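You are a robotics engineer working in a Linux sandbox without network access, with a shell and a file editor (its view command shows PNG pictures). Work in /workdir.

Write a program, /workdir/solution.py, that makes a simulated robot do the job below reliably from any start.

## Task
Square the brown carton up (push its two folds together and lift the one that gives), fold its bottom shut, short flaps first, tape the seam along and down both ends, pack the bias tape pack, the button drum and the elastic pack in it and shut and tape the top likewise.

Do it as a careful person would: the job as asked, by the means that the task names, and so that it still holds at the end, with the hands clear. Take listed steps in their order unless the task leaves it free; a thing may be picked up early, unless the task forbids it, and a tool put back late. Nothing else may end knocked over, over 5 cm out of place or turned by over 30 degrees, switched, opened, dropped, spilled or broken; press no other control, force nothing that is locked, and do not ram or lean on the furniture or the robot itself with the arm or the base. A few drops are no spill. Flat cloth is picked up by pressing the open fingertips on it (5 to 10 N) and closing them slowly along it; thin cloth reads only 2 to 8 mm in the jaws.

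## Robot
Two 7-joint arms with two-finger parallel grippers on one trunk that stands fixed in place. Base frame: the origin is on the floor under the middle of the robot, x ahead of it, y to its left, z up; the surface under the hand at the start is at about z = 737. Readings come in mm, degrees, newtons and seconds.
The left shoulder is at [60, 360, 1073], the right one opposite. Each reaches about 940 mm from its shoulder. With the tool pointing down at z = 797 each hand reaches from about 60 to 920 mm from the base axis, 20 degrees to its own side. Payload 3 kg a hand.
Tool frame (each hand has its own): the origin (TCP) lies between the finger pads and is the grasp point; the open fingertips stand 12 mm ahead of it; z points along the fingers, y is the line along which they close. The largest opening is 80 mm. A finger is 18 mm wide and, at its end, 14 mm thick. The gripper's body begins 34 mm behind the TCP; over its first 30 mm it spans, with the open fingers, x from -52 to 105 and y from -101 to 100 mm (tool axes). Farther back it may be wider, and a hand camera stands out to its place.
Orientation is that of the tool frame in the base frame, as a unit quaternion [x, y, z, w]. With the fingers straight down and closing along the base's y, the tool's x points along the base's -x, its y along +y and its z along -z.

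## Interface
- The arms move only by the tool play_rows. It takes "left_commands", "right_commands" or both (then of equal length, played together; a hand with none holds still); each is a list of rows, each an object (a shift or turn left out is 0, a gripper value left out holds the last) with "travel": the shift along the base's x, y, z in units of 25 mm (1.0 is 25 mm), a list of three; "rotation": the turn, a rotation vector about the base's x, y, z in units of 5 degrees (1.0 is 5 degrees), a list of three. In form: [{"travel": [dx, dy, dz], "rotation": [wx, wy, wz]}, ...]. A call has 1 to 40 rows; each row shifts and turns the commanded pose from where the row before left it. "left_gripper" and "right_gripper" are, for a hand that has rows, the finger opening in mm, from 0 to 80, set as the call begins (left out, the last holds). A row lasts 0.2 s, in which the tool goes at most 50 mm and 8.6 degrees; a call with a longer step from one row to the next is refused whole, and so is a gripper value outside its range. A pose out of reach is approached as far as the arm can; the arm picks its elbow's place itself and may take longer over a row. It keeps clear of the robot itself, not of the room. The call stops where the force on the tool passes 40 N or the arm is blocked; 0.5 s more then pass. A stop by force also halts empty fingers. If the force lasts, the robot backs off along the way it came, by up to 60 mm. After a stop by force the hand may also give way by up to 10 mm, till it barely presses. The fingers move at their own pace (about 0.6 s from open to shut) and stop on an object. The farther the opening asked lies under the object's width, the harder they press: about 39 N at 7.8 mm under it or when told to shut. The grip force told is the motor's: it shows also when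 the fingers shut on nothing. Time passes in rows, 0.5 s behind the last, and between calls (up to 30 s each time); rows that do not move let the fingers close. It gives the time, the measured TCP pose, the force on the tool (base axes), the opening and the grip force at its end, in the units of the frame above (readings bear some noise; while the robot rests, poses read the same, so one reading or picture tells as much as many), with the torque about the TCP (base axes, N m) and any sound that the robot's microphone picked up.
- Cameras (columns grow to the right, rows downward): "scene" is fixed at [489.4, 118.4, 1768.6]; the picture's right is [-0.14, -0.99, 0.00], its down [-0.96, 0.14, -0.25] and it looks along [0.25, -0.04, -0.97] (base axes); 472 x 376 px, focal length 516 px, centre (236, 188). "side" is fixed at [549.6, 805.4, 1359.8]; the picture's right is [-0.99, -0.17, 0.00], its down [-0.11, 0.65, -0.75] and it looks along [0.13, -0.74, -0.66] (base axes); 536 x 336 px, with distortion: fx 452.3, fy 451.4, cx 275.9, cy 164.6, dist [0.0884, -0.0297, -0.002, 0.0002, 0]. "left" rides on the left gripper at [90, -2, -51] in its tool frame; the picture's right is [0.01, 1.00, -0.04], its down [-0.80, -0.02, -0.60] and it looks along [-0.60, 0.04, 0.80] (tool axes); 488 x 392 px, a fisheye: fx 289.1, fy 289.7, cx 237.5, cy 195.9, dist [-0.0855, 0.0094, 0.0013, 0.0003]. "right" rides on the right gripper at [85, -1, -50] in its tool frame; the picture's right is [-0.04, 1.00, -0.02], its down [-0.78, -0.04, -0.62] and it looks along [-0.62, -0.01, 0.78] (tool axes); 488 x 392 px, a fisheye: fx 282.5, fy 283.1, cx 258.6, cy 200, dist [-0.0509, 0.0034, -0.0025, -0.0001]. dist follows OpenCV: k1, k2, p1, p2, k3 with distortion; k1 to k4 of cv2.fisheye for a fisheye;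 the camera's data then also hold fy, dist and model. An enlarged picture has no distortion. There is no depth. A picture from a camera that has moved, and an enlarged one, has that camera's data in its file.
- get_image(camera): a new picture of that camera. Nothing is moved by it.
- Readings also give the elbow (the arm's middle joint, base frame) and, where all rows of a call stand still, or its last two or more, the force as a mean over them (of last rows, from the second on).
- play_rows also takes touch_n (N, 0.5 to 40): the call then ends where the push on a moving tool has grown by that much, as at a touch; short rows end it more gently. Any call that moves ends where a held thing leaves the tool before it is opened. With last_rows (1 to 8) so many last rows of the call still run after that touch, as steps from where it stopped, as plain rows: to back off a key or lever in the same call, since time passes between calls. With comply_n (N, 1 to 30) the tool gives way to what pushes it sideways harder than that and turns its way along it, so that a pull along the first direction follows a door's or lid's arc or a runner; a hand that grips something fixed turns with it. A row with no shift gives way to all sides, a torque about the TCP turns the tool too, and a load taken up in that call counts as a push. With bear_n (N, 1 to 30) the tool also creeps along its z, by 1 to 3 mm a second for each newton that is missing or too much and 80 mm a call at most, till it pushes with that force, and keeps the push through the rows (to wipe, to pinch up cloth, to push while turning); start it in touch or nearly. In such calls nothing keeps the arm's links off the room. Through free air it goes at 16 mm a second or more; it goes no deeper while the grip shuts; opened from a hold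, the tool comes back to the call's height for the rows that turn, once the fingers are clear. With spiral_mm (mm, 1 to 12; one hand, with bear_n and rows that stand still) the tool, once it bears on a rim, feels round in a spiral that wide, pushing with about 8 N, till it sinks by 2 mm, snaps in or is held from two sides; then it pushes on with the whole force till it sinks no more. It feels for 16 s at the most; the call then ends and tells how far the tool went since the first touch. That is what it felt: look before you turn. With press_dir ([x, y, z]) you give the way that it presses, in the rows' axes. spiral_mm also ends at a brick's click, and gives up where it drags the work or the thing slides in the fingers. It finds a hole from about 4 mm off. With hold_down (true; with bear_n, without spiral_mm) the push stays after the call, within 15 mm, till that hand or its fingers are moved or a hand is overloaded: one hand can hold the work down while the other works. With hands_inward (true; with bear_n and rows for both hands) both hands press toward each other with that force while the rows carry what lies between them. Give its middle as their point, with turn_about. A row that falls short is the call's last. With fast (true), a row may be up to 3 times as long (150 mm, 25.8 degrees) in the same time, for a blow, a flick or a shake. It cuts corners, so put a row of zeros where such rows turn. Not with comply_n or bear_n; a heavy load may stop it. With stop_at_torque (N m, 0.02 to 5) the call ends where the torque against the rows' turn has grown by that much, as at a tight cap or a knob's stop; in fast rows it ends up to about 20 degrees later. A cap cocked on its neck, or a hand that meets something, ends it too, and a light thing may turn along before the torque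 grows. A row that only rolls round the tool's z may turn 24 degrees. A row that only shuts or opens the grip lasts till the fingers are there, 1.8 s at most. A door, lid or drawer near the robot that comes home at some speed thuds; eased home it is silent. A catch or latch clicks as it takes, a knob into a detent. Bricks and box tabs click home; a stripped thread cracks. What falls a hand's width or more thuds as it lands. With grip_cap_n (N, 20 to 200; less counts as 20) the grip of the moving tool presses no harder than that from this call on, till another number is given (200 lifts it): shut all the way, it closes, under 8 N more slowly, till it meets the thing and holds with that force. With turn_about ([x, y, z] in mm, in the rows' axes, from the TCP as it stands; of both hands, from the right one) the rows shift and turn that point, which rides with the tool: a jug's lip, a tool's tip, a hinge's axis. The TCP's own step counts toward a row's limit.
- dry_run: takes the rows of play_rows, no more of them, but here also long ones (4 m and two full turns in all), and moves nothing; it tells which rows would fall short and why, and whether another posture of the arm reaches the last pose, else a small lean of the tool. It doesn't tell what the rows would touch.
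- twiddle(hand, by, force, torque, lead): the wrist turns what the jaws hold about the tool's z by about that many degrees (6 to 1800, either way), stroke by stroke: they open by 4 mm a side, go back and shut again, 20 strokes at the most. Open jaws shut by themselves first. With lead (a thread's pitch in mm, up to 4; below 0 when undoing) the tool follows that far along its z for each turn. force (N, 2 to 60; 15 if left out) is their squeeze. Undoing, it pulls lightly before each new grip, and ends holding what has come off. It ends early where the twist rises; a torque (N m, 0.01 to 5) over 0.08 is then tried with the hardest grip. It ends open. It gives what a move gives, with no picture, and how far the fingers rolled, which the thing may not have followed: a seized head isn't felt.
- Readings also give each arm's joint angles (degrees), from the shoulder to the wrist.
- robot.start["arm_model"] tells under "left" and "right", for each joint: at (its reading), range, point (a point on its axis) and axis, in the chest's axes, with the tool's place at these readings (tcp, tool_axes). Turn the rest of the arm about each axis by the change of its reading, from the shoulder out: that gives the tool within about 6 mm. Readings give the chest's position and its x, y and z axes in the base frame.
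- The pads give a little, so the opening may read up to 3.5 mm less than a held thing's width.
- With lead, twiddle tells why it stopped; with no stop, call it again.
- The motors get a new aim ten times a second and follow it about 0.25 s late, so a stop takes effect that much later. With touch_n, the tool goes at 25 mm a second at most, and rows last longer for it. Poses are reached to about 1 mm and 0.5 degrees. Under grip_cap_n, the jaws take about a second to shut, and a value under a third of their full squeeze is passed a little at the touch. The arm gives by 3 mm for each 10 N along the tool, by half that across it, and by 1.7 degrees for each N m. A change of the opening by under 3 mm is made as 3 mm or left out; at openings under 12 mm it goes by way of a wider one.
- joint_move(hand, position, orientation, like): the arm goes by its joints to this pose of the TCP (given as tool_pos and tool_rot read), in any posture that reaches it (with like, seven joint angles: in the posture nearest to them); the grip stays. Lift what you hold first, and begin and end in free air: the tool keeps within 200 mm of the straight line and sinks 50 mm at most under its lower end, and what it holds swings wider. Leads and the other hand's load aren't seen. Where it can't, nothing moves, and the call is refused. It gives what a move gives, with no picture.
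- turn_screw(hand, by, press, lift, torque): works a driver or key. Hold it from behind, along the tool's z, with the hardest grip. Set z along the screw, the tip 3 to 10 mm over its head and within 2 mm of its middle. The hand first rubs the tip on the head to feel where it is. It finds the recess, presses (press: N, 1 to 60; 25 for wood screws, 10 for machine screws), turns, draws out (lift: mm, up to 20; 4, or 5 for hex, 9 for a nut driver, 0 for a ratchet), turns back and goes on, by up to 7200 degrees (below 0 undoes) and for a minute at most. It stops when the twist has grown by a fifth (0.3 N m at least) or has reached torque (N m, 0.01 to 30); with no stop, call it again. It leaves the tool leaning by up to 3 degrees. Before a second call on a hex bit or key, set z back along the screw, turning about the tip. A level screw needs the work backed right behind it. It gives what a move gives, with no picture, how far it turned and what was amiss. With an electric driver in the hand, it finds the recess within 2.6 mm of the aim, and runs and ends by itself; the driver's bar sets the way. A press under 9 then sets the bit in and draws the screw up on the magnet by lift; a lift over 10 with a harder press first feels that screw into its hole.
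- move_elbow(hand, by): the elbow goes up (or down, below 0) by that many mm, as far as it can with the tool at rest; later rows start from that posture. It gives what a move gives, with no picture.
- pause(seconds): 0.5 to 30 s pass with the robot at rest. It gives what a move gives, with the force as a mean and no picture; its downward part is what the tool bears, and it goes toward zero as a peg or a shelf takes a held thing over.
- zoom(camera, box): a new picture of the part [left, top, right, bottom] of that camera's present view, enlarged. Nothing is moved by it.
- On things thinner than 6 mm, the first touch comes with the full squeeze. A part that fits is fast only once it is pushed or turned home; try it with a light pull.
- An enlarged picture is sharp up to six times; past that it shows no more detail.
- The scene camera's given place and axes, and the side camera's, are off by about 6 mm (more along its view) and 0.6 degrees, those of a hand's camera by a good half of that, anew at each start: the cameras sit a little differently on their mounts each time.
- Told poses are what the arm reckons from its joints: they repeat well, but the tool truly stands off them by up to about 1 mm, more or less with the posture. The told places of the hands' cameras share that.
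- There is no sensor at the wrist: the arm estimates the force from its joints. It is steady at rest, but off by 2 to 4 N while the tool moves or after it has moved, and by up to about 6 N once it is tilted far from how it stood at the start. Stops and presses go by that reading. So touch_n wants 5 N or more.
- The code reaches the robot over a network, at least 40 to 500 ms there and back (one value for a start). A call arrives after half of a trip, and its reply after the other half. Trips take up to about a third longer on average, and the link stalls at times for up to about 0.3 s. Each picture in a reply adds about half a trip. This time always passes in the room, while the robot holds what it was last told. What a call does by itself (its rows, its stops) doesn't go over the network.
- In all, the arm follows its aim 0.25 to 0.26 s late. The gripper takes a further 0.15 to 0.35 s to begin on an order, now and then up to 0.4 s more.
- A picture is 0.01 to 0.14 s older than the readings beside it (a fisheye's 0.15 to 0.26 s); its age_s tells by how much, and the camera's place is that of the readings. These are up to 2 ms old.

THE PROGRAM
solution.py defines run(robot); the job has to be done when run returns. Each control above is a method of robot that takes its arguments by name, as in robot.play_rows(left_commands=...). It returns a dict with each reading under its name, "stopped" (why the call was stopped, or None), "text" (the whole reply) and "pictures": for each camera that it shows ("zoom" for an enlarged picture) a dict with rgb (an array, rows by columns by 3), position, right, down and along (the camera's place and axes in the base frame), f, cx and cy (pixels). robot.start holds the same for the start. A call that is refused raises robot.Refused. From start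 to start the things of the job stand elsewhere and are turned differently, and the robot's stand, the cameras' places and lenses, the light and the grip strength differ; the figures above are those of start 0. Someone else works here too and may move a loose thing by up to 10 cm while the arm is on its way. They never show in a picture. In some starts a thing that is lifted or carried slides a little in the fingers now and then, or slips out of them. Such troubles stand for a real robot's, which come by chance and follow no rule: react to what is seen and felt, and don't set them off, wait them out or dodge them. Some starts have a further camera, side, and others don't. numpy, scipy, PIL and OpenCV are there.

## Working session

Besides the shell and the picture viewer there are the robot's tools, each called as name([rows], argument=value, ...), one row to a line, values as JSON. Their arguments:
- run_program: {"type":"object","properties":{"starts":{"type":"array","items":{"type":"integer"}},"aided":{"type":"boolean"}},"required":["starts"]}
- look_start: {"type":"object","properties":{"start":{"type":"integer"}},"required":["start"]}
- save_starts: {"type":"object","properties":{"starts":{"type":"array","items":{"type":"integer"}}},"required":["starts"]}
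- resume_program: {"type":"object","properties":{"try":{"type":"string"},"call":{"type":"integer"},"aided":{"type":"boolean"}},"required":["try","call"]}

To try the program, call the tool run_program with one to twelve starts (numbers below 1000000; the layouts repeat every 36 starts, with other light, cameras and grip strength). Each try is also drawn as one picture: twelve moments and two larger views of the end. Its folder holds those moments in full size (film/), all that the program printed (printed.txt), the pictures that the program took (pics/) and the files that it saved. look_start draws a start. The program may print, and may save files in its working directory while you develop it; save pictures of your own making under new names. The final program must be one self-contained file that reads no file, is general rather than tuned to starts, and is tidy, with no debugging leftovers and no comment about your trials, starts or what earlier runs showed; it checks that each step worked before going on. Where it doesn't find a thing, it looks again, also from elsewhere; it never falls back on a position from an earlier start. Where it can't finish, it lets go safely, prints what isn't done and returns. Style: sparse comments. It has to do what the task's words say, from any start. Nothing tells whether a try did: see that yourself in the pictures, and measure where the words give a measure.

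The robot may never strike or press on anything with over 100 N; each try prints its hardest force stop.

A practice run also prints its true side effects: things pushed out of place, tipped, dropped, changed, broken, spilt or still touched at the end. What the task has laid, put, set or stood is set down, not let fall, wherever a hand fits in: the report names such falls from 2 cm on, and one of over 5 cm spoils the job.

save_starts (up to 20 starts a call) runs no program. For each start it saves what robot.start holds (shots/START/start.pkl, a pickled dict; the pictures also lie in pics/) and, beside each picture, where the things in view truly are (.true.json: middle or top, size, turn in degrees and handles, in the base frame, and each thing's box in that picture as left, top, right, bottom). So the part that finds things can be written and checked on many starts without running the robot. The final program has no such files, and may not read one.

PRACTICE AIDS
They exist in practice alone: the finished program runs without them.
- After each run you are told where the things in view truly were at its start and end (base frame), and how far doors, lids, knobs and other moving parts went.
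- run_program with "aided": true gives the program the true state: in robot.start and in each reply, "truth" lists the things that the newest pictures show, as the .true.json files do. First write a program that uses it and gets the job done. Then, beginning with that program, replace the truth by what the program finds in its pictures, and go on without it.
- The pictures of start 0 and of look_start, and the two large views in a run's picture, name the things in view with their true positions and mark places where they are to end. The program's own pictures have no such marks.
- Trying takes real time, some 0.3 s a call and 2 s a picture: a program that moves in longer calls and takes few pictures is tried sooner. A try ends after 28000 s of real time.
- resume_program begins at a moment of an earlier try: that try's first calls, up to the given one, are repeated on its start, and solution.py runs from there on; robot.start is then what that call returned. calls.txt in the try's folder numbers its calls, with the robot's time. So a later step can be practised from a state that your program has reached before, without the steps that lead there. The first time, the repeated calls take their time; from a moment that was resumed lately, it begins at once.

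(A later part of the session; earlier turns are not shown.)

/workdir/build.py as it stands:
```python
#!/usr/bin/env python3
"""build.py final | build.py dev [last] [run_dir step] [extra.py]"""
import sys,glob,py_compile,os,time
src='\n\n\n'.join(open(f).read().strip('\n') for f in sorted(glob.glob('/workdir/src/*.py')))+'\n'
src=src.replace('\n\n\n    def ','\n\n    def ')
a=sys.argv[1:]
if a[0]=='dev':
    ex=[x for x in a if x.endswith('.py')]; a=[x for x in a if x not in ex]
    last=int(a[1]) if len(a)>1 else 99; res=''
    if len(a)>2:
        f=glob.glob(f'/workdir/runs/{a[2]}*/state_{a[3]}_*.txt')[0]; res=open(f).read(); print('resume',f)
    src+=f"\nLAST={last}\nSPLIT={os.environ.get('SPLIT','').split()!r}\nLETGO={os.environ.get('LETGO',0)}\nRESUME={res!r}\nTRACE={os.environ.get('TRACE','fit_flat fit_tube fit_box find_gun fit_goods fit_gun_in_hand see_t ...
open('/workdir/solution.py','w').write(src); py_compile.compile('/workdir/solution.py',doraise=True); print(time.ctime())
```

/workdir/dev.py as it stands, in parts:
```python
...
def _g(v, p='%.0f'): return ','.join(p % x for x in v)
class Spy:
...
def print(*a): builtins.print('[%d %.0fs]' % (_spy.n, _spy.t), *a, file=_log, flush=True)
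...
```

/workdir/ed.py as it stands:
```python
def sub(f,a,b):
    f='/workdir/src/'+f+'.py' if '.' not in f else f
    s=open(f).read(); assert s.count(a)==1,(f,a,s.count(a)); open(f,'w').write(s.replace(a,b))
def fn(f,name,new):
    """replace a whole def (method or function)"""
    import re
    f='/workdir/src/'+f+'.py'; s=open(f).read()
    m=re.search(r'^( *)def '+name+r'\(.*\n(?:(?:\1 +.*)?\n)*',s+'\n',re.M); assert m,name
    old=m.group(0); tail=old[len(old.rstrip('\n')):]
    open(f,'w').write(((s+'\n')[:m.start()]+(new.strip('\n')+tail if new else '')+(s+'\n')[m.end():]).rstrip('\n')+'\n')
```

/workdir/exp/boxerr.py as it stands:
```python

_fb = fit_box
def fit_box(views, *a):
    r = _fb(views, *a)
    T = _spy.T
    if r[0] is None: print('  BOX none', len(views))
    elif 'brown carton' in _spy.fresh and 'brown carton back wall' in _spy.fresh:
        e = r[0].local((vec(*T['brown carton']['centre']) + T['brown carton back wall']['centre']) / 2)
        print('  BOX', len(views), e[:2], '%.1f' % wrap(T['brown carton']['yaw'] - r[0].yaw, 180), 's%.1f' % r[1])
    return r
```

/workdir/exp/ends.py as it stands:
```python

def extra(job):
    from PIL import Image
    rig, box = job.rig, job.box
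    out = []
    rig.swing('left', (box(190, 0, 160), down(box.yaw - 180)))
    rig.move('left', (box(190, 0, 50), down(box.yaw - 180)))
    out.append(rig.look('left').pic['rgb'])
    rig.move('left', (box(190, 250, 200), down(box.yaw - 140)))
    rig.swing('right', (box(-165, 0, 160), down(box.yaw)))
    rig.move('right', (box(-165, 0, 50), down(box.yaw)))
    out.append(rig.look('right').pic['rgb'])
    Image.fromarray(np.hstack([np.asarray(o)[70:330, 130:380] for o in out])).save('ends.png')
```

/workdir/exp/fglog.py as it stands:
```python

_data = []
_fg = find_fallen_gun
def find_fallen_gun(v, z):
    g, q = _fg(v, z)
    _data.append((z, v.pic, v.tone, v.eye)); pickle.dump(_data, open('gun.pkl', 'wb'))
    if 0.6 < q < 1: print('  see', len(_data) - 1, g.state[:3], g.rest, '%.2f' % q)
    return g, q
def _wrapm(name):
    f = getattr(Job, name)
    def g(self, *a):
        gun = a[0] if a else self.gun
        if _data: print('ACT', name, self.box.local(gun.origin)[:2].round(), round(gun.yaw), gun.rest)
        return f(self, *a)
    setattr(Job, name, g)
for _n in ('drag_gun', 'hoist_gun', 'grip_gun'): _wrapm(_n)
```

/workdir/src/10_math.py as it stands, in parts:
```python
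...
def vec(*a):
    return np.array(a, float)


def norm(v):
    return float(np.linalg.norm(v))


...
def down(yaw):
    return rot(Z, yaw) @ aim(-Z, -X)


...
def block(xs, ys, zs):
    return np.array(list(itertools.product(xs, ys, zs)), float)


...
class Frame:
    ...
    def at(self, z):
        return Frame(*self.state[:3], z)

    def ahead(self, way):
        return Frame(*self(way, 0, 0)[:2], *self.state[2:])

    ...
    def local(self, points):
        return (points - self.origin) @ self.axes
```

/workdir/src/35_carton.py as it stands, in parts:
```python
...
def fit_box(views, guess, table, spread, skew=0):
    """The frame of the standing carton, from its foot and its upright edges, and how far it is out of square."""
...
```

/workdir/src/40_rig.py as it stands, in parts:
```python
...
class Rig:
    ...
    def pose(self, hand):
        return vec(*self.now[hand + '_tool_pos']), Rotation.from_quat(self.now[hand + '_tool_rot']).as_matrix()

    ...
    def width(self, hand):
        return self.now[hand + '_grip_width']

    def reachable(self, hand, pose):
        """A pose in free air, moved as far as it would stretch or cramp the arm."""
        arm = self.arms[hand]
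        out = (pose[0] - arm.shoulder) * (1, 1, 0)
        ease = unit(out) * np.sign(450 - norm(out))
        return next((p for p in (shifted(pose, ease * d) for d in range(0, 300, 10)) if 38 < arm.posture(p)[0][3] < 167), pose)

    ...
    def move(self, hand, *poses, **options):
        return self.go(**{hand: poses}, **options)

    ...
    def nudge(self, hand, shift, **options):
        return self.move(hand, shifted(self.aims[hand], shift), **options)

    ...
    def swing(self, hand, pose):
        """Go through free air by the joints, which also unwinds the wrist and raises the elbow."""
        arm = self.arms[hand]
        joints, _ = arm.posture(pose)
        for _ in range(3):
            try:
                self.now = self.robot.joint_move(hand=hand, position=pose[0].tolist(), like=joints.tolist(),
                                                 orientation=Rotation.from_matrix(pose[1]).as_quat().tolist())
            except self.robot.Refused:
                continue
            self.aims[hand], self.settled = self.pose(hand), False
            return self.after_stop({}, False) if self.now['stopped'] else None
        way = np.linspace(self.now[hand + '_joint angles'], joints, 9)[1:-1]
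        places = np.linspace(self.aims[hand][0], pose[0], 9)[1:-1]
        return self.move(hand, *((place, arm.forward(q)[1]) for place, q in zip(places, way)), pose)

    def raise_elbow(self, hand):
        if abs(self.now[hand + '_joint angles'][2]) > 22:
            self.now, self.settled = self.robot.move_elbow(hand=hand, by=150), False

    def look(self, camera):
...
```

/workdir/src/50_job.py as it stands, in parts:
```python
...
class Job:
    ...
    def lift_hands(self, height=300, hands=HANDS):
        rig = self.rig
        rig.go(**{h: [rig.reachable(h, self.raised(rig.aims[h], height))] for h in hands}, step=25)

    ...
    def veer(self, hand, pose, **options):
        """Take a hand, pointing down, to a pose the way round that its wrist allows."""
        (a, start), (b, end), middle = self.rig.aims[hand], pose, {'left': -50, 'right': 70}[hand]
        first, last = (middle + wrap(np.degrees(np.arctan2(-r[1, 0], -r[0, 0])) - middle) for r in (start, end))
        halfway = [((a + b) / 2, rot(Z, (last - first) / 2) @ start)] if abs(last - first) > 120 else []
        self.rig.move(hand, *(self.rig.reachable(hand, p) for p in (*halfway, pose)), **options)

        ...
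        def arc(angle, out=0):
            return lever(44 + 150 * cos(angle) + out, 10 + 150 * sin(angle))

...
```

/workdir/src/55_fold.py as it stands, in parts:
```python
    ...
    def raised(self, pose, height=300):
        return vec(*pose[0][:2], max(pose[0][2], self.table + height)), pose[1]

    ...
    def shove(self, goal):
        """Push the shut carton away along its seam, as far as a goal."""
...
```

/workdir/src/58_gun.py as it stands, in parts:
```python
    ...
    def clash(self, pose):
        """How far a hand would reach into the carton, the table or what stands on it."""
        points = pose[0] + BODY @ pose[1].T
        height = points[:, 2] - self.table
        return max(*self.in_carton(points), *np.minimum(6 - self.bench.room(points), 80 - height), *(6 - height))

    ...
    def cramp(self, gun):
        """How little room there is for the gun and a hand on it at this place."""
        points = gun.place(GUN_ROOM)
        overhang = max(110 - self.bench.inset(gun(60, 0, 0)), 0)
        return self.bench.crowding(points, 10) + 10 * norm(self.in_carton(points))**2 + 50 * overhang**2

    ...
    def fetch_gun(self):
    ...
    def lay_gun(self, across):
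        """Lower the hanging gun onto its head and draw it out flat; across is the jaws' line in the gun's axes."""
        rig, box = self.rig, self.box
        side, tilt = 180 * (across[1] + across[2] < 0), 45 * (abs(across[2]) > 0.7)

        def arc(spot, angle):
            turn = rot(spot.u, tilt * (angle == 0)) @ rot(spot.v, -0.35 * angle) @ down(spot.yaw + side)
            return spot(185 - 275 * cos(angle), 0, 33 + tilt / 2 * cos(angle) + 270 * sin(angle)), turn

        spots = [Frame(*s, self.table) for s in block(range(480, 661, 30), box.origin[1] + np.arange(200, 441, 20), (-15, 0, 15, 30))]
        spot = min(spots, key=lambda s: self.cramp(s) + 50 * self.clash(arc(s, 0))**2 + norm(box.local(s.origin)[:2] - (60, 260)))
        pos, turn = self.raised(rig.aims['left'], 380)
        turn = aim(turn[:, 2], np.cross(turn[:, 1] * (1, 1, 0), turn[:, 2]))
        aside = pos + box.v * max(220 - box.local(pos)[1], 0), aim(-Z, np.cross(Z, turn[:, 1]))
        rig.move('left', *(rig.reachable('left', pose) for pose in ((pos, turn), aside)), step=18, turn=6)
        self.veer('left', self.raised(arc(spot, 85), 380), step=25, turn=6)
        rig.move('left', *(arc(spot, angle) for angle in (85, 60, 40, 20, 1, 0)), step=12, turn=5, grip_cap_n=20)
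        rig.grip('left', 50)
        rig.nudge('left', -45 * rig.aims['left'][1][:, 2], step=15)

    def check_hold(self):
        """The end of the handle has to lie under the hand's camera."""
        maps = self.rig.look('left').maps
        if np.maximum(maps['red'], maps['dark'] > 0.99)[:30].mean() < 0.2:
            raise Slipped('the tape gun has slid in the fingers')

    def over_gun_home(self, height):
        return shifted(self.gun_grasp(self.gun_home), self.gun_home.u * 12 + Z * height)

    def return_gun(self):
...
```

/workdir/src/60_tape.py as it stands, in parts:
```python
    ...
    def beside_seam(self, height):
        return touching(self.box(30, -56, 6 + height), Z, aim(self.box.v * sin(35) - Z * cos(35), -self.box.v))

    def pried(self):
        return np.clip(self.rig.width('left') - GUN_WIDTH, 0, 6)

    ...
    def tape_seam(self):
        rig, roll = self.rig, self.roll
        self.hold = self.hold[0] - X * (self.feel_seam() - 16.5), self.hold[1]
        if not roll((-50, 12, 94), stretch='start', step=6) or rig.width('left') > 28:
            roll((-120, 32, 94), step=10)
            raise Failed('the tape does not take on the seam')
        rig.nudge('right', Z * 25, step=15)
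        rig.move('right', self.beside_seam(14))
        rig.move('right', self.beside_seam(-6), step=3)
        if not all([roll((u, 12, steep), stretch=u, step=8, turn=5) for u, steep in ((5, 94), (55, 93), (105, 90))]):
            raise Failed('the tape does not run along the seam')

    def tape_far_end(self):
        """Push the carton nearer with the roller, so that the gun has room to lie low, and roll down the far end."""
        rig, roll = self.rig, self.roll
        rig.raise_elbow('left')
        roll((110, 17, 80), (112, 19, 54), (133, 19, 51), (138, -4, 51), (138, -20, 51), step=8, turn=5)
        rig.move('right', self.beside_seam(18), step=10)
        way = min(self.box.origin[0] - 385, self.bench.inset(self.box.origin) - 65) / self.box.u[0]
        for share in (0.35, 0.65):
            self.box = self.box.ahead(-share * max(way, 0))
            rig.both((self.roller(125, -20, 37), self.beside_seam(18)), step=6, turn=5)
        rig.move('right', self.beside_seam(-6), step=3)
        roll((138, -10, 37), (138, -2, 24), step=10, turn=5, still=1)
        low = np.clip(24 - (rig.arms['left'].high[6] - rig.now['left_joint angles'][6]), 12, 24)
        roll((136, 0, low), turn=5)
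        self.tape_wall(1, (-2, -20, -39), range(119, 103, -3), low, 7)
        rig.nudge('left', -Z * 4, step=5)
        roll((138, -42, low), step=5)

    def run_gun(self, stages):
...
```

```bash
cd /workdir && cat > e1.py <<'E'
from ed import *
sub('60_tape',"""        for share in (0.35, 0.65):
            self.box = self.box.ahead(-share * max(way, 0))
""","""        for _ in range(3):
            self.box = self.box.ahead(-max(way, 0) / 3)
""")
sub('60_tape',"""        rig.nudge('left', -Z * 4, step=5)
        roll((138, -42, low), step=5)
""","""
    def tear_off(self):
        rig = self.rig
        rig.nudge('left', -Z * 4, step=5)
        rig.nudge('left', self.box.u * 20, step=5)
        self.roll((175, -50, 45), (240, -44, 85), step=12, turn=6)
        self.roll((250, -44, 90, 225), step=25)
""")
sub('60_tape',"""        rig.nudge('right', Z * 25, step=15)
        rig.move('right', self.beside_seam(14))
        rig.move('right', self.beside_seam(-6), step=3)
        if not all""","""        rig.nudge('right', Z * 25, step=15)
        self.hold_carton()
        if not all""")
sub('60_tape',"""    def pried(""","""    def hold_carton(self):
        self.rig.move('right', self.beside_seam(14))
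        self.rig.move('right', self.beside_seam(-6), step=3)

    def pried(""")
sub('60_tape',"""        rig.move('right', self.beside_seam(-6), step=3)
        roll((138, -10""","""        self.hold_carton()
        roll((138, -10""")
fn('60_tape','run_gun','''
    def check_carton(self):
        """See where the carton stands, and push it back to where the gun can reach all of it."""
        rig = self.rig
        rig.swing('left', rig.reachable('left', (self.box.at(self.table)(0, 215, 240), down(self.box.yaw - 90))))
        self.box = fit_box([rig.look('left')], self.box, self.table, 48, self.skew)[0] or self.box
        if self.box.local(self.tape_at.origin)[0] > 30 and 'end' in self.laid:
            rig.nudge('right', Z * 80, step=15)
            self.shove(self.tape_at)
            self.hold_carton()

    def run_gun(self, stages):
        """Fetch the gun, straighten it against the carton's side, work off the stages and lay it down again."""
        rig, roll = self.rig, self.roll
        if stages:
            self.check_carton()
        self.fetch_gun()
        if norm(self.gun.origin - self.gun_home.origin) > 60:
            self.lift_hands(self.box.origin[2] - self.table + 60, ['left'])
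            rig.raise_elbow('left')
            self.veer('left', self.raised(self.over_gun_home(0), rig.aims['left'][0][2] - self.table), step=25, turn=6)
        if stages:
            roll((90, -44, 90, 225), step=25, turn=6)
            self.check_hold()
            roll((20, -44, 90, 150), (20, -44, 90, 109), step=12)
            roll((20, -44, 90, 125), (-40, 45, 90, 125), step=20)
            while stages:
                self.check_hold()
                stages[0]()
                del stages[0]
            self.tear_off()
            self.check_hold()
        self.return_gun()
''')
sub('60_tape',"""        if not all([roll((u, 12, steep), stretch=u, step=8, turn=5) for u, steep in ((5, 94), (55, 93), (105, 90))]):
""","""        stretches = {'first half': (5, 12, 94), 'second half': (55, 12, 93), 'end': (105, 12, 90)}
        if not all([roll(place, stretch=name, step=8, turn=5) for name, place in stretches.items()]):
""")
sub('58_gun',"""block(range(480, 661, 30), box.origin[1] + np.arange(200, 441, 20), (-15, 0, 15, 30))]
        spot = min(spots, key=lambda s: self.cramp(s) + 50 * self.clash(arc(s, 0))**2 + norm(box.local(s.origin)[:2] - (60, 260)))
""","""block(range(540, 661, 30), box.origin[1] + np.arange(200, 441, 20), (-15, 0, 15, 30))]
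        spot = min(spots, key=lambda s: self.cramp(s) + 50 * self.clash(arc(s, 0))**2 + norm((s.origin - self.tape_at(90, 255, 0))[:2]))
        rig.raise_elbow('left')
""")
E
PYTHONPATH=$PYTHONPATH:. python3 e1.py; cat exp/drop.py
```

```text
def extra(job):
    rig = job.rig; rnd = np.random.default_rng(int(job.table * 1000))
    rig.move('left', job.raised(shifted(rig.aims['left'], job.box.v * 120), 280))
    job.fetch_gun()
    for k in range(5):
        job.lift_hands(240, ['left']); job.veer('left', job.over_gun_home(200)); rig.move('left', job.over_gun_home(100))
        path = [job.over_gun_home(100)] + [job.roller(*p) for p in ((90, -44, 90, 225), (20, -44, 90, 150), (20, -44, 90, 120), (-40, 45, 90, 125), (-160, 45, 88))]
        s = rnd.choice([rnd.uniform(.4, 1), rnd.uniform(.6, 2), rnd.uniform(1, 4.4)]); i = int(s); f = s - i
        a, b = path[i], path[i + 1]
        end = a[0] + (b[0] - a[0]) * f, Rotation.from_rotvec(np.radians(rotvec(b[1] @ a[1].T) * f)).as_matrix() @ a[1]
        try:
            rig.move('left', *path[1:i + 1], end, step=25, turn=6); job.check_hold(); rig.grip('left', 27); print('DROP at %.2f' % s)
        except Failed as e: print('SLIP', e)
        for attempt in range(2):
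            try:
                job.give_up_gun(); job.fetch_gun(); break
            except Failed as e: print('STOPPED', e, [f.name for f in traceback.extract_tb(e.__traceback__)][1:])
        else: return
        print('RECOVERED', _spy.truth()[-25:])
```

```bash
cd /workdir && cat > exp/inject.py <<'E'

_ga = Spy.__getattr__
_rnd = np.random.default_rng(); _left = {'left': 2, 'right': 2}
def _ga2(s, name):
    call = _ga(s, name)
    if name != 'play_rows': return call
    def play(**k):
        f = sys._getframe(1)
        while f and not isinstance(f.f_locals.get('self'), Job): f = f.f_back
        job = f and f.f_locals['self']
        for h, held, rate in (('left', job and job.hold is not None, 1 / 450), ('right', job and job.taken_at is not None, 1 / 170)):
            rows = k.get(h + '_commands')
            if held and rows and _left[h] and job.rig.width(h) > 15 and h + '_gripper' not in k and job.rig.pose(h)[0][2] > job.table + 40:
                n = int(_rnd.exponential(1 / rate)) + 1
                if n > len(rows): continue
                _left[h] -= 1
                r = call(**{a: b[:n] if a.endswith('commands') else b for a, b in k.items()})
                if r['stopped']: return r
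                print('INJECT', f.f_code.co_name, f.f_back.f_code.co_name, _g(job.box.local(vec(*r[h + '_tool_pos']))))
                for w in (min(job.rig.width(h) + 7, 80), 0):
                    r = call(**{h + '_commands': [{'travel': [0, 0, 0]}] * 4, h + '_gripper': w})
                return {**r, 'stopped': 'the held thing left the tool', 'text': r['text'] + '\nthe held thing left the tool'}
        return call(**k)
    return play
Spy.__getattr__ = _ga2
E
echo 'TRACE=none ./build.py dev 99 exp/fglog.py exp/ends.py exp/boxerr.py $@' > dv.sh; bash dv.sh exp/inject.py
```

```text
Mon Jan  4 22:11:00 2027
```

run_program(starts=[61,91,75,76,77,78,80,81,82,84,86,88], aided=true)

```text
start 61: the program ran to its end; ended at 102 s after 60 calls; force stops 0; side effects: none; picture: runs/093_start61/film.png
truly, at the start (base frame, mm): bias tape pack middle [564.0, -368.0, 759.0], turned -125.0 degrees; brown carton inside top [608.0, 36.0, 810.0], turned -176.0 degrees; button drum middle [524.0, -283.0, 760.0], turned -93.0 degrees; elastic pack middle [632.0, -306.0, 758.0], turned 22.0 degrees; order board middle [563.0, -326.0, 738.0], turned -105.0 degrees; brown carton back bottom flap middle [455.0, 71.0, 743.0], turned to 0.0 degrees (shut 90.0, open 0.0); small yellow t-shirt middle [555.0, -570.0, 784.0], its own corners (two of the hem, then the upper outer ends) [[542.0, -649.0, 753.0], [550.0, -576.0, 753.0], [662.0, -544.0, 753.0], [468.0, -607.0, 753.0]], the middle of its top edge [596.0, -493.0, 757.0], 21% lying open; brown carton front bottom flap middle [605.0, 80.0, 734.0], turned to 0.0 degrees (shut 90.0, open 0.0); brown carton left bottom flap middle [640.0, 79.0, 740.0], turned to 0.0 degrees (shut 90.0, open 0.0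); brown carton back wall middle [461.0, -18.0, 743.0], turned to 178.0 degrees (shut 90.0, open 0.0); dark willow basket middle [563.0, -575.0, 769.0], turned -13.0 degrees; brown carton left wall middle [646.0, -6.0, 740.0], turned to 2.0 degrees (shut 90.0, open 0.0); red tape gun middle [655.0, 319.0, 761.0], turned 0.0 degrees; brown carton back top flap middle [467.0, -107.0, 743.0], turned to 0.0 degrees (shut 90.0, open 0.0); brown carton right top flap middle [431.0, -105.0, 736.0], turned to -0.0 degrees (shut 90.0, open 0.0); brown carton front top flap middle [616.0, -97.0, 734.0], turned to 0.0 degrees (shut 90.0, open 0.0)
truly, at the end (base frame, mm): brown carton middle [368.0, 165.0, 734.0], turned -83.0 degrees; bias tape pack middle [564.0, -368.0, 759.0], turned -125.0 degrees; brown carton inside top [323.0, 159.0, 810.0], turned -83.0 degrees; button drum middle [524.0, -283.0, 760.0], turned -93.0 degrees; elastic pack middle [632.0, -306.0, 758.0], turned 22.0 degrees; brown carton back wall middle [382.0, 42.0, 823.0], turned to 145.3 degrees (shut 90.0, open 0.0); brown carton right wall middle [388.0, -7.0, 777.0], turned to 34.7 degrees (shut 90.0, open 0.0); brown carton back bottom flap middle [294.0, 32.0, 823.0], turned to 0.0 degrees (shut 90.0, open 0.0); brown carton back top flap middle [470.0, 52.0, 822.0], turned to 0.5 degrees (shut 90.0, open 0.0); brown carton right bottom flap middle [303.0, -17.0, 777.0], turned to -0.0 degrees (shut 90.0, open 0.0); brown carton right top flap middle [472.0, 3.0, 777.0], turned to -0.1 degrees (shut 90.0, open 0.0); brown carton left wall middle [362.0, 214.0, 780.0], turned to 34.7 degrees (shut 90.0, open 0.0); brown carton left bottom flap middle [277.0, 204.0, 780.0], turned to 0.3 degrees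 (shut 90.0, open 0.0); brown carton left top flap middle [446.0, 224.0, 780.0], turned to 0.0 degrees (shut 90.0, open 0.0); brown carton front bottom flap middle [279.0, 154.0, 734.0], turned to 0.0 degrees (shut 90.0, open 0.0); brown carton front top flap middle [456.0, 175.0, 734.0], turned to 0.0 degrees (shut 90.0, open 0.0)
truly, parts that move: brown carton back bottom flap turns from 90 (shut) to 0 (open) degrees: 0 at the start, 0 to 0 on the way, 0 at the end; brown carton front bottom flap turns from 90 (shut) to 0 (open) degrees: 0 at the start, 0 to 0 on the way, 0 at the end; brown carton left bottom flap turns from 90 (shut) to 0 (open) degrees: 0 at the start, 0 to 0.4 on the way, 0.3 at the end; brown carton back wall turns from 90 (shut) to 0 (open) degrees: 178 at the start, 94 to 178 on the way, 145.3 at the end; brown carton left wall turns from 90 (shut) to 0 (open) degrees: 2 at the start, 2 to 86 on the way, 34.7 at the end; brown carton back top flap turns from 90 (shut) to 0 (open) degrees: 0 at the start, 0 to 0.5 on the way, 0.5 at the end; brown carton right top flap turns from 90 (shut) to 0 (open) degrees: -0 at the start, -0.1 to -0 on the way, -0.1 at the end; brown carton front top flap turns from 90 (shut) to 0 (open) degrees: 0 at the start, 0 to 0 on the way, 0 at the end

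start 91: the program ran to its end; ended at 626 s after 303 calls; force stops 1, the hardest at 50 N; side effects: post carton back bottom is still touched; post carton front bottom is still touched; picture: runs/093_start91/film.png
truly, at the start (base frame, mm): bias tape pack middle [678.0, -198.0, 769.0], turned -152.0 degrees; brown carton inside top [623.0, 252.0, 820.0], turned -118.0 degrees; button drum middle [616.0, -156.0, 770.0], turned 163.0 degrees; elastic pack middle [713.0, -125.0, 767.0], turned 1.0 degrees; brown carton right wall middle [575.0, 68.0, 746.0], turned to 2.0 degrees (shut 90.0, open 0.0); brown carton right bottom flap middle [500.0, 108.0, 746.0], turned to -0.0 degrees (shut 90.0, open 0.0); brown carton back wall middle [592.0, 99.0, 753.0], turned to 178.0 degrees (shut 90.0, open 0.0); order board middle [667.0, -172.0, 747.0], turned -85.0 degrees; brown carton back bottom flap middle [513.0, 141.0, 753.0], turned to 0.0 degrees (shut 90.0, open 0.0); brown carton back top flap middle [670.0, 57.0, 753.0], turned to 0.0 degrees (shut 90.0, open 0.0); brown carton left bottom flap middle [604.0, 302.0, 750.0], turned to 0.0 degrees (shut 90.0, open 0.0); brown carton left wall middle [679.0, 262.0, 750.0], turned to 2.0 degrees (shut 90.0, open 0.0); brown carton front bottom flap middle [584.0, 273.0, 743.0], turned to 0.0 degrees (shut 90.0, open 0.0); brown carton left top flap middle [754.0, 222.0, 750.0], turned to 0.0 degrees (shut 90.0, open 0.0); brown carton front top flap middle [741.0, 189.0, 743.0], turned to 0.0 degrees (shut 90.0, open 0.0); red tape gun middle [686.0, 508.0, 771.0], turned 2.0 degrees
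truly, at the end (base frame, mm): brown carton middle [571.0, 5.0, 868.0], turned 13.0 degrees; bias tape pack middle [678.0, -198.0, 769.0], turned -152.0 degrees; brown carton inside top [554.0, 80.0, 913.0], turned 13.0 degrees; button drum middle [616.0, -156.0, 770.0], turned 163.0 degrees; elastic pack middle [713.0, -125.0, 767.0], turned 1.0 degrees; brown carton right bottom flap middle [628.0, 99.0, 915.0], turned to 90.0 degrees (shut 90.0, open 0.0); brown carton back bottom flap middle [551.0, 119.0, 920.0], turned to 88.5 degrees (shut 90.0, open 0.0); brown carton front bottom flap middle [563.0, 42.0, 919.0], turned to 90.3 degrees (shut 90.0, open 0.0); brown carton back wall middle [543.0, 156.0, 868.0], turned to 92.6 degrees (shut 90.0, open 0.0); brown carton right wall middle [666.0, 106.0, 868.0], turned to 87.4 degrees (shut 90.0, open 0.0); brown carton left bottom flap middle [486.0, 63.0, 915.0], turned to 90.0 degrees (shut 90.0, open 0.0); brown carton right top flap middle [666.0, 106.0, 783.0], turned to -0.0 degrees (shut 90.0, open 0.0); brown carton back top flap middle [543.0, 154.0, 779.0], turned to 3.1 degrees (shut 90.0, open 0.0); brown carton left wall middle [448.0, 56.0, 868.0], turned to 87.4 degrees (shut 90.0, open 0.0); brown carton front top flap middle [572.0, 5.0, 779.0], turned to -1.1 degrees (shut 90.0, open 0.0); brown carton left top flap middle [448.0, 56.0, 783.0], turned to 0.0 degrees (shut 90.0, open 0.0)
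truly, parts that move: brown carton right wall turns from 90 (shut) to 0 (open) degrees: 2 at the start, 2 to 91.9 on the way, 87.4 at the end; brown carton right bottom flap turns from 90 (shut) to 0 (open) degrees: -0 at the start, -0 to 90.5 on the way, 90 at the end; brown carton back wall turns from 90 (shut) to 0 (open) degrees: 178 at the start, 88.1 to 178 on the way, 92.6 at the end; brown carton back bottom flap turns from 90 (shut) to 0 (open) degrees: 0 at the start, -0.2 to 90.3 on the way, 88.5 at the end; brown carton back top flap turns from 90 (shut) to 0 (open) degrees: 0 at the start, -6.8 to 4.4 on the way, 3.1 at the end; brown carton left bottom flap turns from 90 (shut) to 0 (open) degrees: 0 at the start, 0 to 99.9 on the way, 90 at the end; brown carton left wall turns from 90 (shut) to 0 (open) degrees: 2 at the start, 2 to 91.9 on the way, 87.4 at the end; brown carton front bottom flap turns from 90 (shut) to 0 (open) degrees: 0 at the start, -0.4 to 90.3 on the way, 90.3 at the end

start 75: the program ran to its end; ended at 902 s after 416 calls; force stops 0; side effects: none; picture: runs/093_start75/film.png
truly, at the start (base frame, mm): bias tape pack middle [705.0, -201.0, 770.0], turned -10.0 degrees; brown carton inside top [659.0, 294.0, 821.0], turned -105.0 degrees; button drum middle [659.0, -107.0, 769.0], turned 107.0 degrees; elastic pack middle [749.0, -135.0, 769.0], turned -45.0 degrees; brown carton left bottom flap middle [630.0, 339.0, 751.0], turned to 0.0 degrees (shut 90.0, open 0.0); brown carton front bottom flap middle [617.0, 306.0, 745.0], turned to 0.0 degrees (shut 90.0, open 0.0); brown carton left wall middle [712.0, 316.0, 751.0], turned to 2.0 degrees (shut 90.0, open 0.0); order board middle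 [714.0, -169.0, 749.0], turned -86.0 degrees; brown carton back bottom flap middle [577.0, 161.0, 754.0], turned to 0.0 degrees (shut 90.0, open 0.0); small yellow t-shirt middle [703.0, -389.0, 795.0], its own corners (two of the hem, then the upper outer ends) [[705.0, -468.0, 764.0], [699.0, -396.0, 764.0], [804.0, -344.0, 764.0], [624.0, -441.0, 764.0]], the middle of its top edge [730.0, -306.0, 768.0], 20% lying open; brown carton left top flap middle [794.0, 294.0, 751.0], turned to 0.0 degrees (shut 90.0, open 0.0); brown carton front top flap middle [788.0, 259.0, 745.0], turned to 0.0 degrees (shut 90.0, open 0.0); brown carton back wall middle [663.0, 138.0, 754.0], turned to 178.0 degrees (shut 90.0, open 0.0); brown carton right bottom flap middle [572.0, 127.0, 747.0], turned to -0.0 degrees (shut 90.0, open 0.0); dark willow basket middle [713.0, -393.0, 781.0], turned -2.0 degrees; brown carton right wall middle [654.0, 104.0, 747.0], turned to 2.0 degrees (shut 90.0, open 0.0)
truly, at the end (base frame, mm): brown carton middle [440.0, -10.0, 795.0], turned -167.0 degrees; bias tape pack middle [422.0, 40.0, 762.0], turned 102.0 degrees; brown carton inside top [422.0, 64.0, 751.0], turned -167.0 degrees; button drum middle [408.0, 105.0, 761.0], turned -60.0 degrees; elastic pack middle [413.0, 41.0, 792.0], turned 104.0 degrees; brown carton right top flap middle [347.0, 48.0, 842.0], turned to 89.8 degrees (shut 90.0, open 0.0); brown carton right wall middle [310.0, 38.0, 795.0], turned to 87.4 degrees (shut 90.0, open 0.0); brown carton back top flap middle [407.0, 100.0, 846.0], turned to 90.0 degrees (shut 90.0, open 0.0); brown carton front top flap middle [431.0, 27.0, 846.0], turned to 90.1 degrees (shut 90.0, open 0.0); brown carton back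 wall middle [398.0, 137.0, 795.0], turned to 92.6 degrees (shut 90.0, open 0.0); brown carton back bottom flap middle [407.0, 100.0, 745.0], turned to 90.0 degrees (shut 90.0, open 0.0); brown carton front bottom flap middle [431.0, 27.0, 745.0], turned to 90.0 degrees (shut 90.0, open 0.0); brown carton left top flap middle [491.0, 79.0, 842.0], turned to 89.8 degrees (shut 90.0, open 0.0); brown carton left bottom flap middle [491.0, 79.0, 748.0], turned to 89.7 degrees (shut 90.0, open 0.0); brown carton left wall middle [527.0, 90.0, 795.0], turned to 87.4 degrees (shut 90.0, open 0.0)
truly, parts that move: brown carton left bottom flap turns from 90 (shut) to 0 (open) degrees: 0 at the start, 0 to 99.5 on the way, 89.7 at the end; brown carton front bottom flap turns from 90 (shut) to 0 (open) degrees: 0 at the start, -0.1 to 90.3 on the way, 90 at the end; brown carton left wall turns from 90 (shut) to 0 (open) degrees: 2 at the start, 2 to 91.6 on the way, 87.4 at the end; brown carton back bottom flap turns from 90 (shut) to 0 (open) degrees: 0 at the start, 0 to 90.3 on the way, 90 at the end; brown carton left top flap turns from 90 (shut) to 0 (open) degrees: 0 at the start, 0 to 90.1 on the way, 89.8 at the end; brown carton front top flap turns from 90 (shut) to 0 (open) degrees: 0 at the start, -2.9 to 90.3 on the way, 90.1 at the end; brown carton back wall turns from 90 (shut) to 0 (open) degrees: 178 at the start, 88.4 to 178 on the way, 92.6 at the end; brown carton right bottom flap turns from 90 (shut) to 0 (open) degrees: -0 at the start, -0 to 90.5 on the way, 89.7 at the end

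start 76: the program ran to its end; ended at 521 s after 238 calls; force stops 0; side effects: post carton back bottom is still touched; post carton front bottom is still touched; tape gun is still touched; picture: runs/093_start76/film.png
truly, at the start (base frame, mm): bias tape pack middle [488.0, -190.0, 762.0], turned -108.0 degrees; brown carton inside top [535.0, 231.0, 814.0], turned -94.0 degrees; button drum middle [576.0, -132.0, 762.0], turned 177.0 degrees; elastic pack middle [565.0, -238.0, 761.0], turned -109.0 degrees; brown carton left bottom flap middle [497.0, 269.0, 744.0], turned to 0.0 degrees (shut 90.0, open 0.0); brown carton front bottom flap middle [490.0, 235.0, 738.0], turned to 0.0 degrees (shut 90.0, open 0.0); brown carton left wall middle [582.0, 263.0, 744.0], turned to 2.0 degrees (shut 90.0, open 0.0); order board middle [527.0, -178.0, 741.0], turned 177.0 degrees; brown carton left top flap middle [666.0, 257.0, 744.0], turned to 0.0 degrees (shut 90.0, open 0.0); brown carton back bottom flap middle [479.0, 85.0, 747.0], turned to 0.0 degrees (shut 90.0, open 0.0); brown carton front top flap middle [668.0, 221.0, 738.0], turned to 0.0 degrees (shut 90.0, open 0.0); brown carton back wall middle [568.0, 79.0, 747.0], turned to 178.0 degrees (shut 90.0, open 0.0); small yellow t-shirt middle [578.0, -444.0, 788.0], its own corners (two of the hem, then the upper outer ends) [[585.0, -523.0, 758.0], [575.0, -451.0, 758.0], [676.0, -393.0, 757.0], [503.0, -500.0, 757.0]], the middle of its top edge [600.0, -359.0, 761.0], 21% lying open; brown carton right bottom flap middle [481.0, 50.0, 740.0], turned to -0.0 degrees (shut 90.0, open 0.0); red tape gun middle [703.0, 429.0, 765.0], turned 3.0 degrees; brown carton right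 wall middle [565.0, 43.0, 740.0], turned to 2.0 degrees (shut 90.0, open 0.0)
truly, at the end (base frame, mm): brown carton middle [570.0, 29.0, 862.0], turned 14.0 degrees; bias tape pack middle [488.0, -190.0, 762.0], turned -108.0 degrees; brown carton inside top [551.0, 104.0, 907.0], turned 14.0 degrees; button drum middle [576.0, -132.0, 762.0], turned 177.0 degrees; elastic pack middle [565.0, -238.0, 761.0], turned -109.0 degrees; brown carton right bottom flap middle [625.0, 124.0, 909.0], turned to 90.0 degrees (shut 90.0, open 0.0); brown carton back bottom flap middle [548.0, 143.0, 913.0], turned to 90.3 degrees (shut 90.0, open 0.0); brown carton front bottom flap middle [561.0, 66.0, 913.0], turned to 90.3 degrees (shut 90.0, open 0.0); brown carton right wall middle [663.0, 132.0, 862.0], turned to 87.4 degrees (shut 90.0, open 0.0); brown carton back wall middle [538.0, 180.0, 862.0], turned to 92.6 degrees (shut 90.0, open 0.0); brown carton left bottom flap middle [483.0, 85.0, 909.0], turned to 90.0 degrees (shut 90.0, open 0.0); brown carton right top flap middle [663.0, 132.0, 777.0], turned to -0.0 degrees (shut 90.0, open 0.0); brown carton left wall middle [446.0, 77.0, 862.0], turned to 87.4 degrees (shut 90.0, open 0.0); brown carton back top flap middle [539.0, 178.0, 774.0], turned to 2.1 degrees (shut 90.0, open 0.0); brown carton front top flap middle [570.0, 28.0, 774.0], turned to -1.5 degrees (shut 90.0, open 0.0); brown carton left top flap middle [447.0, 77.0, 777.0], turned to 1.3 degrees (shut 90.0, open 0.0)
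truly, parts that move: brown carton left bottom flap turns from 90 (shut) to 0 (open) degrees: 0 at the start, 0 to 100.2 on the way, 90 at the end; brown carton front bottom flap turns from 90 (shut) to 0 (open) degrees: 0 at the start, -0.2 to 90.3 on the way, 90.3 at the end; brown carton left wall turns from 90 (shut) to 0 (open) degrees: 2 at the start, 2 to 91.3 on the way, 87.4 at the end; brown carton left top flap turns from 90 (shut) to 0 (open) degrees: 0 at the start, 0 to 1.3 on the way, 1.3 at the end; brown carton back bottom flap turns from 90 (shut) to 0 (open) degrees: 0 at the start, 0 to 90.3 on the way, 90.3 at the end; brown carton front top flap turns from 90 (shut) to 0 (open) degrees: 0 at the start, -3 to 2.5 on the way, -1.5 at the end; brown carton back wall turns from 90 (shut) to 0 (open) degrees: 178 at the start, 88.7 to 178 on the way, 92.6 at the end; brown carton right bottom flap turns from 90 (shut) to 0 (open) degrees: -0 at the start, -0 to 91.2 on the way, 90 at the end

start 77: the program ran to its end; ended at 696 s after 358 calls; force stops 0; side effects: none; picture: runs/093_start77/film.png
truly, at the start (base frame, mm): bias tape pack middle [756.0, -217.0, 767.0], turned -15.0 degrees; brown carton inside top [622.0, 208.0, 819.0], turned -74.0 degrees; button drum middle [733.0, -135.0, 766.0], turned -81.0 degrees; elastic pack middle [833.0, -148.0, 766.0], turned 102.0 degrees; brown carton left bottom flap middle [574.0, 231.0, 749.0], turned to 0.0 degrees (shut 90.0, open 0.0); brown carton left wall middle [655.0, 254.0, 749.0], turned to 2.0 degrees (shut 90.0, open 0.0); brown carton front bottom flap middle [580.0, 196.0, 743.0], turned to 0.0 degrees (shut 90.0, open 0.0); brown carton left top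 flap middle [737.0, 278.0, 749.0], turned to 0.0 degrees (shut 90.0, open 0.0); brown carton front top flap middle [750.0, 245.0, 743.0], turned to 0.0 degrees (shut 90.0, open 0.0); order board middle [777.0, -177.0, 746.0], turned -89.0 degrees; brown carton back bottom flap middle [621.0, 52.0, 752.0], turned to 0.0 degrees (shut 90.0, open 0.0); brown carton back wall middle [706.0, 76.0, 752.0], turned to 178.0 degrees (shut 90.0, open 0.0); brown carton back top flap middle [791.0, 101.0, 752.0], turned to 0.0 degrees (shut 90.0, open 0.0)
truly, at the end (base frame, mm): brown carton middle [403.0, 97.0, 793.0], turned 90.0 degrees; bias tape pack middle [718.0, -190.0, 767.0], turned -15.0 degrees; brown carton inside top [480.0, 97.0, 749.0], turned 90.0 degrees; button drum middle [740.0, -128.0, 766.0], turned -81.0 degrees; elastic pack middle [833.0, -148.0, 766.0], turned 102.0 degrees; brown carton right top flap middle [481.0, 212.0, 878.0], turned to 0.0 degrees (shut 90.0, open 0.0); brown carton left top flap middle [480.0, -12.0, 878.0], turned to 0.0 degrees (shut 90.0, open 0.0); brown carton right wall middle [481.0, 212.0, 793.0], turned to 87.5 degrees (shut 90.0, open 0.0); brown carton left wall middle [480.0, -12.0, 793.0], turned to 87.5 degrees (shut 90.0, open 0.0); brown carton front top flap middle [403.0, 97.0, 882.0], turned to 0.1 degrees (shut 90.0, open 0.0); brown carton back top flap middle [591.0, 103.0, 861.0], turned to -64.2 degrees (shut 90.0, open 0.0); brown carton right bottom flap middle [482.0, 174.0, 746.0], turned to 89.7 degrees (shut 90.0, open 0.0); brown carton left bottom flap middle [478.0, 26.0, 746.0], turned to 89.7 degrees (shut 90.0, open 0.0); brown carton back wall middle [557.0, 103.0, 793.0], turned to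 92.5 degrees (shut 90.0, open 0.0); brown carton back bottom flap middle [519.0, 103.0, 743.0], turned to 90.0 degrees (shut 90.0, open 0.0); brown carton front bottom flap middle [442.0, 97.0, 743.0], turned to 90.0 degrees (shut 90.0, open 0.0)
truly, parts that move: brown carton left bottom flap turns from 90 (shut) to 0 (open) degrees: 0 at the start, 0 to 99.6 on the way, 89.7 at the end; brown carton left wall turns from 90 (shut) to 0 (open) degrees: 2 at the start, 2 to 91.9 on the way, 87.5 at the end; brown carton front bottom flap turns from 90 (shut) to 0 (open) degrees: 0 at the start, -0.4 to 90.3 on the way, 90 at the end; brown carton left top flap turns from 90 (shut) to 0 (open) degrees: 0 at the start, 0 to 0 on the way, 0 at the end; brown carton front top flap turns from 90 (shut) to 0 (open) degrees: 0 at the start, -2.4 to 3.3 on the way, 0.1 at the end; brown carton back bottom flap turns from 90 (shut) to 0 (open) degrees: 0 at the start, 0 to 90.3 on the way, 90 at the end; brown carton back wall turns from 90 (shut) to 0 (open) degrees: 178 at the start, 88.1 to 178 on the way, 92.5 at the end; brown carton back top flap turns from 90 (shut) to 0 (open) degrees: 0 at the start, -64.3 to 3 on the way, -64.2 at the end

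start 78: the program ran to its end; ended at 799 s after 407 calls; force stops 0; side effects: none; picture: runs/093_start78/film.png
truly, at the start (base frame, mm): brown carton middle [647.0, 207.0, 750.0], turned -95.0 degrees; bias tape pack middle [655.0, -208.0, 774.0], turned -60.0 degrees; brown carton inside top [603.0, 210.0, 827.0], turned -95.0 degrees; button drum middle [608.0, -113.0, 776.0], turned -100.0 degrees; elastic pack middle [717.0, -121.0, 773.0], turned -16.0 degrees; brown carton left bottom flap middle [565.0, 248.0, 756.0], turned to 0.0 degrees (shut 90.0, open 0.0); brown carton front bottom flap middle [559.0, 214.0, 750.0], turned to 0.0 degrees (shut 90.0, open 0.0); brown carton left wall middle [650.0, 242.0, 756.0], turned to 2.0 degrees (shut 90.0, open 0.0); brown carton back bottom flap middle [547.0, 64.0, 759.0], turned to 0.0 degrees (shut 90.0, open 0.0); brown carton back wall middle [635.0, 57.0, 759.0], turned to 178.0 degrees (shut 90.0, open 0.0); brown carton left top flap middle [735.0, 235.0, 756.0], turned to 0.0 degrees (shut 90.0, open 0.0); order board middle [650.0, -166.0, 754.0], turned -100.0 degrees; brown carton front top flap middle [736.0, 200.0, 750.0], turned to 0.0 degrees (shut 90.0, open 0.0); brown carton back top flap middle [724.0, 50.0, 759.0], turned to 0.0 degrees (shut 90.0, open 0.0)
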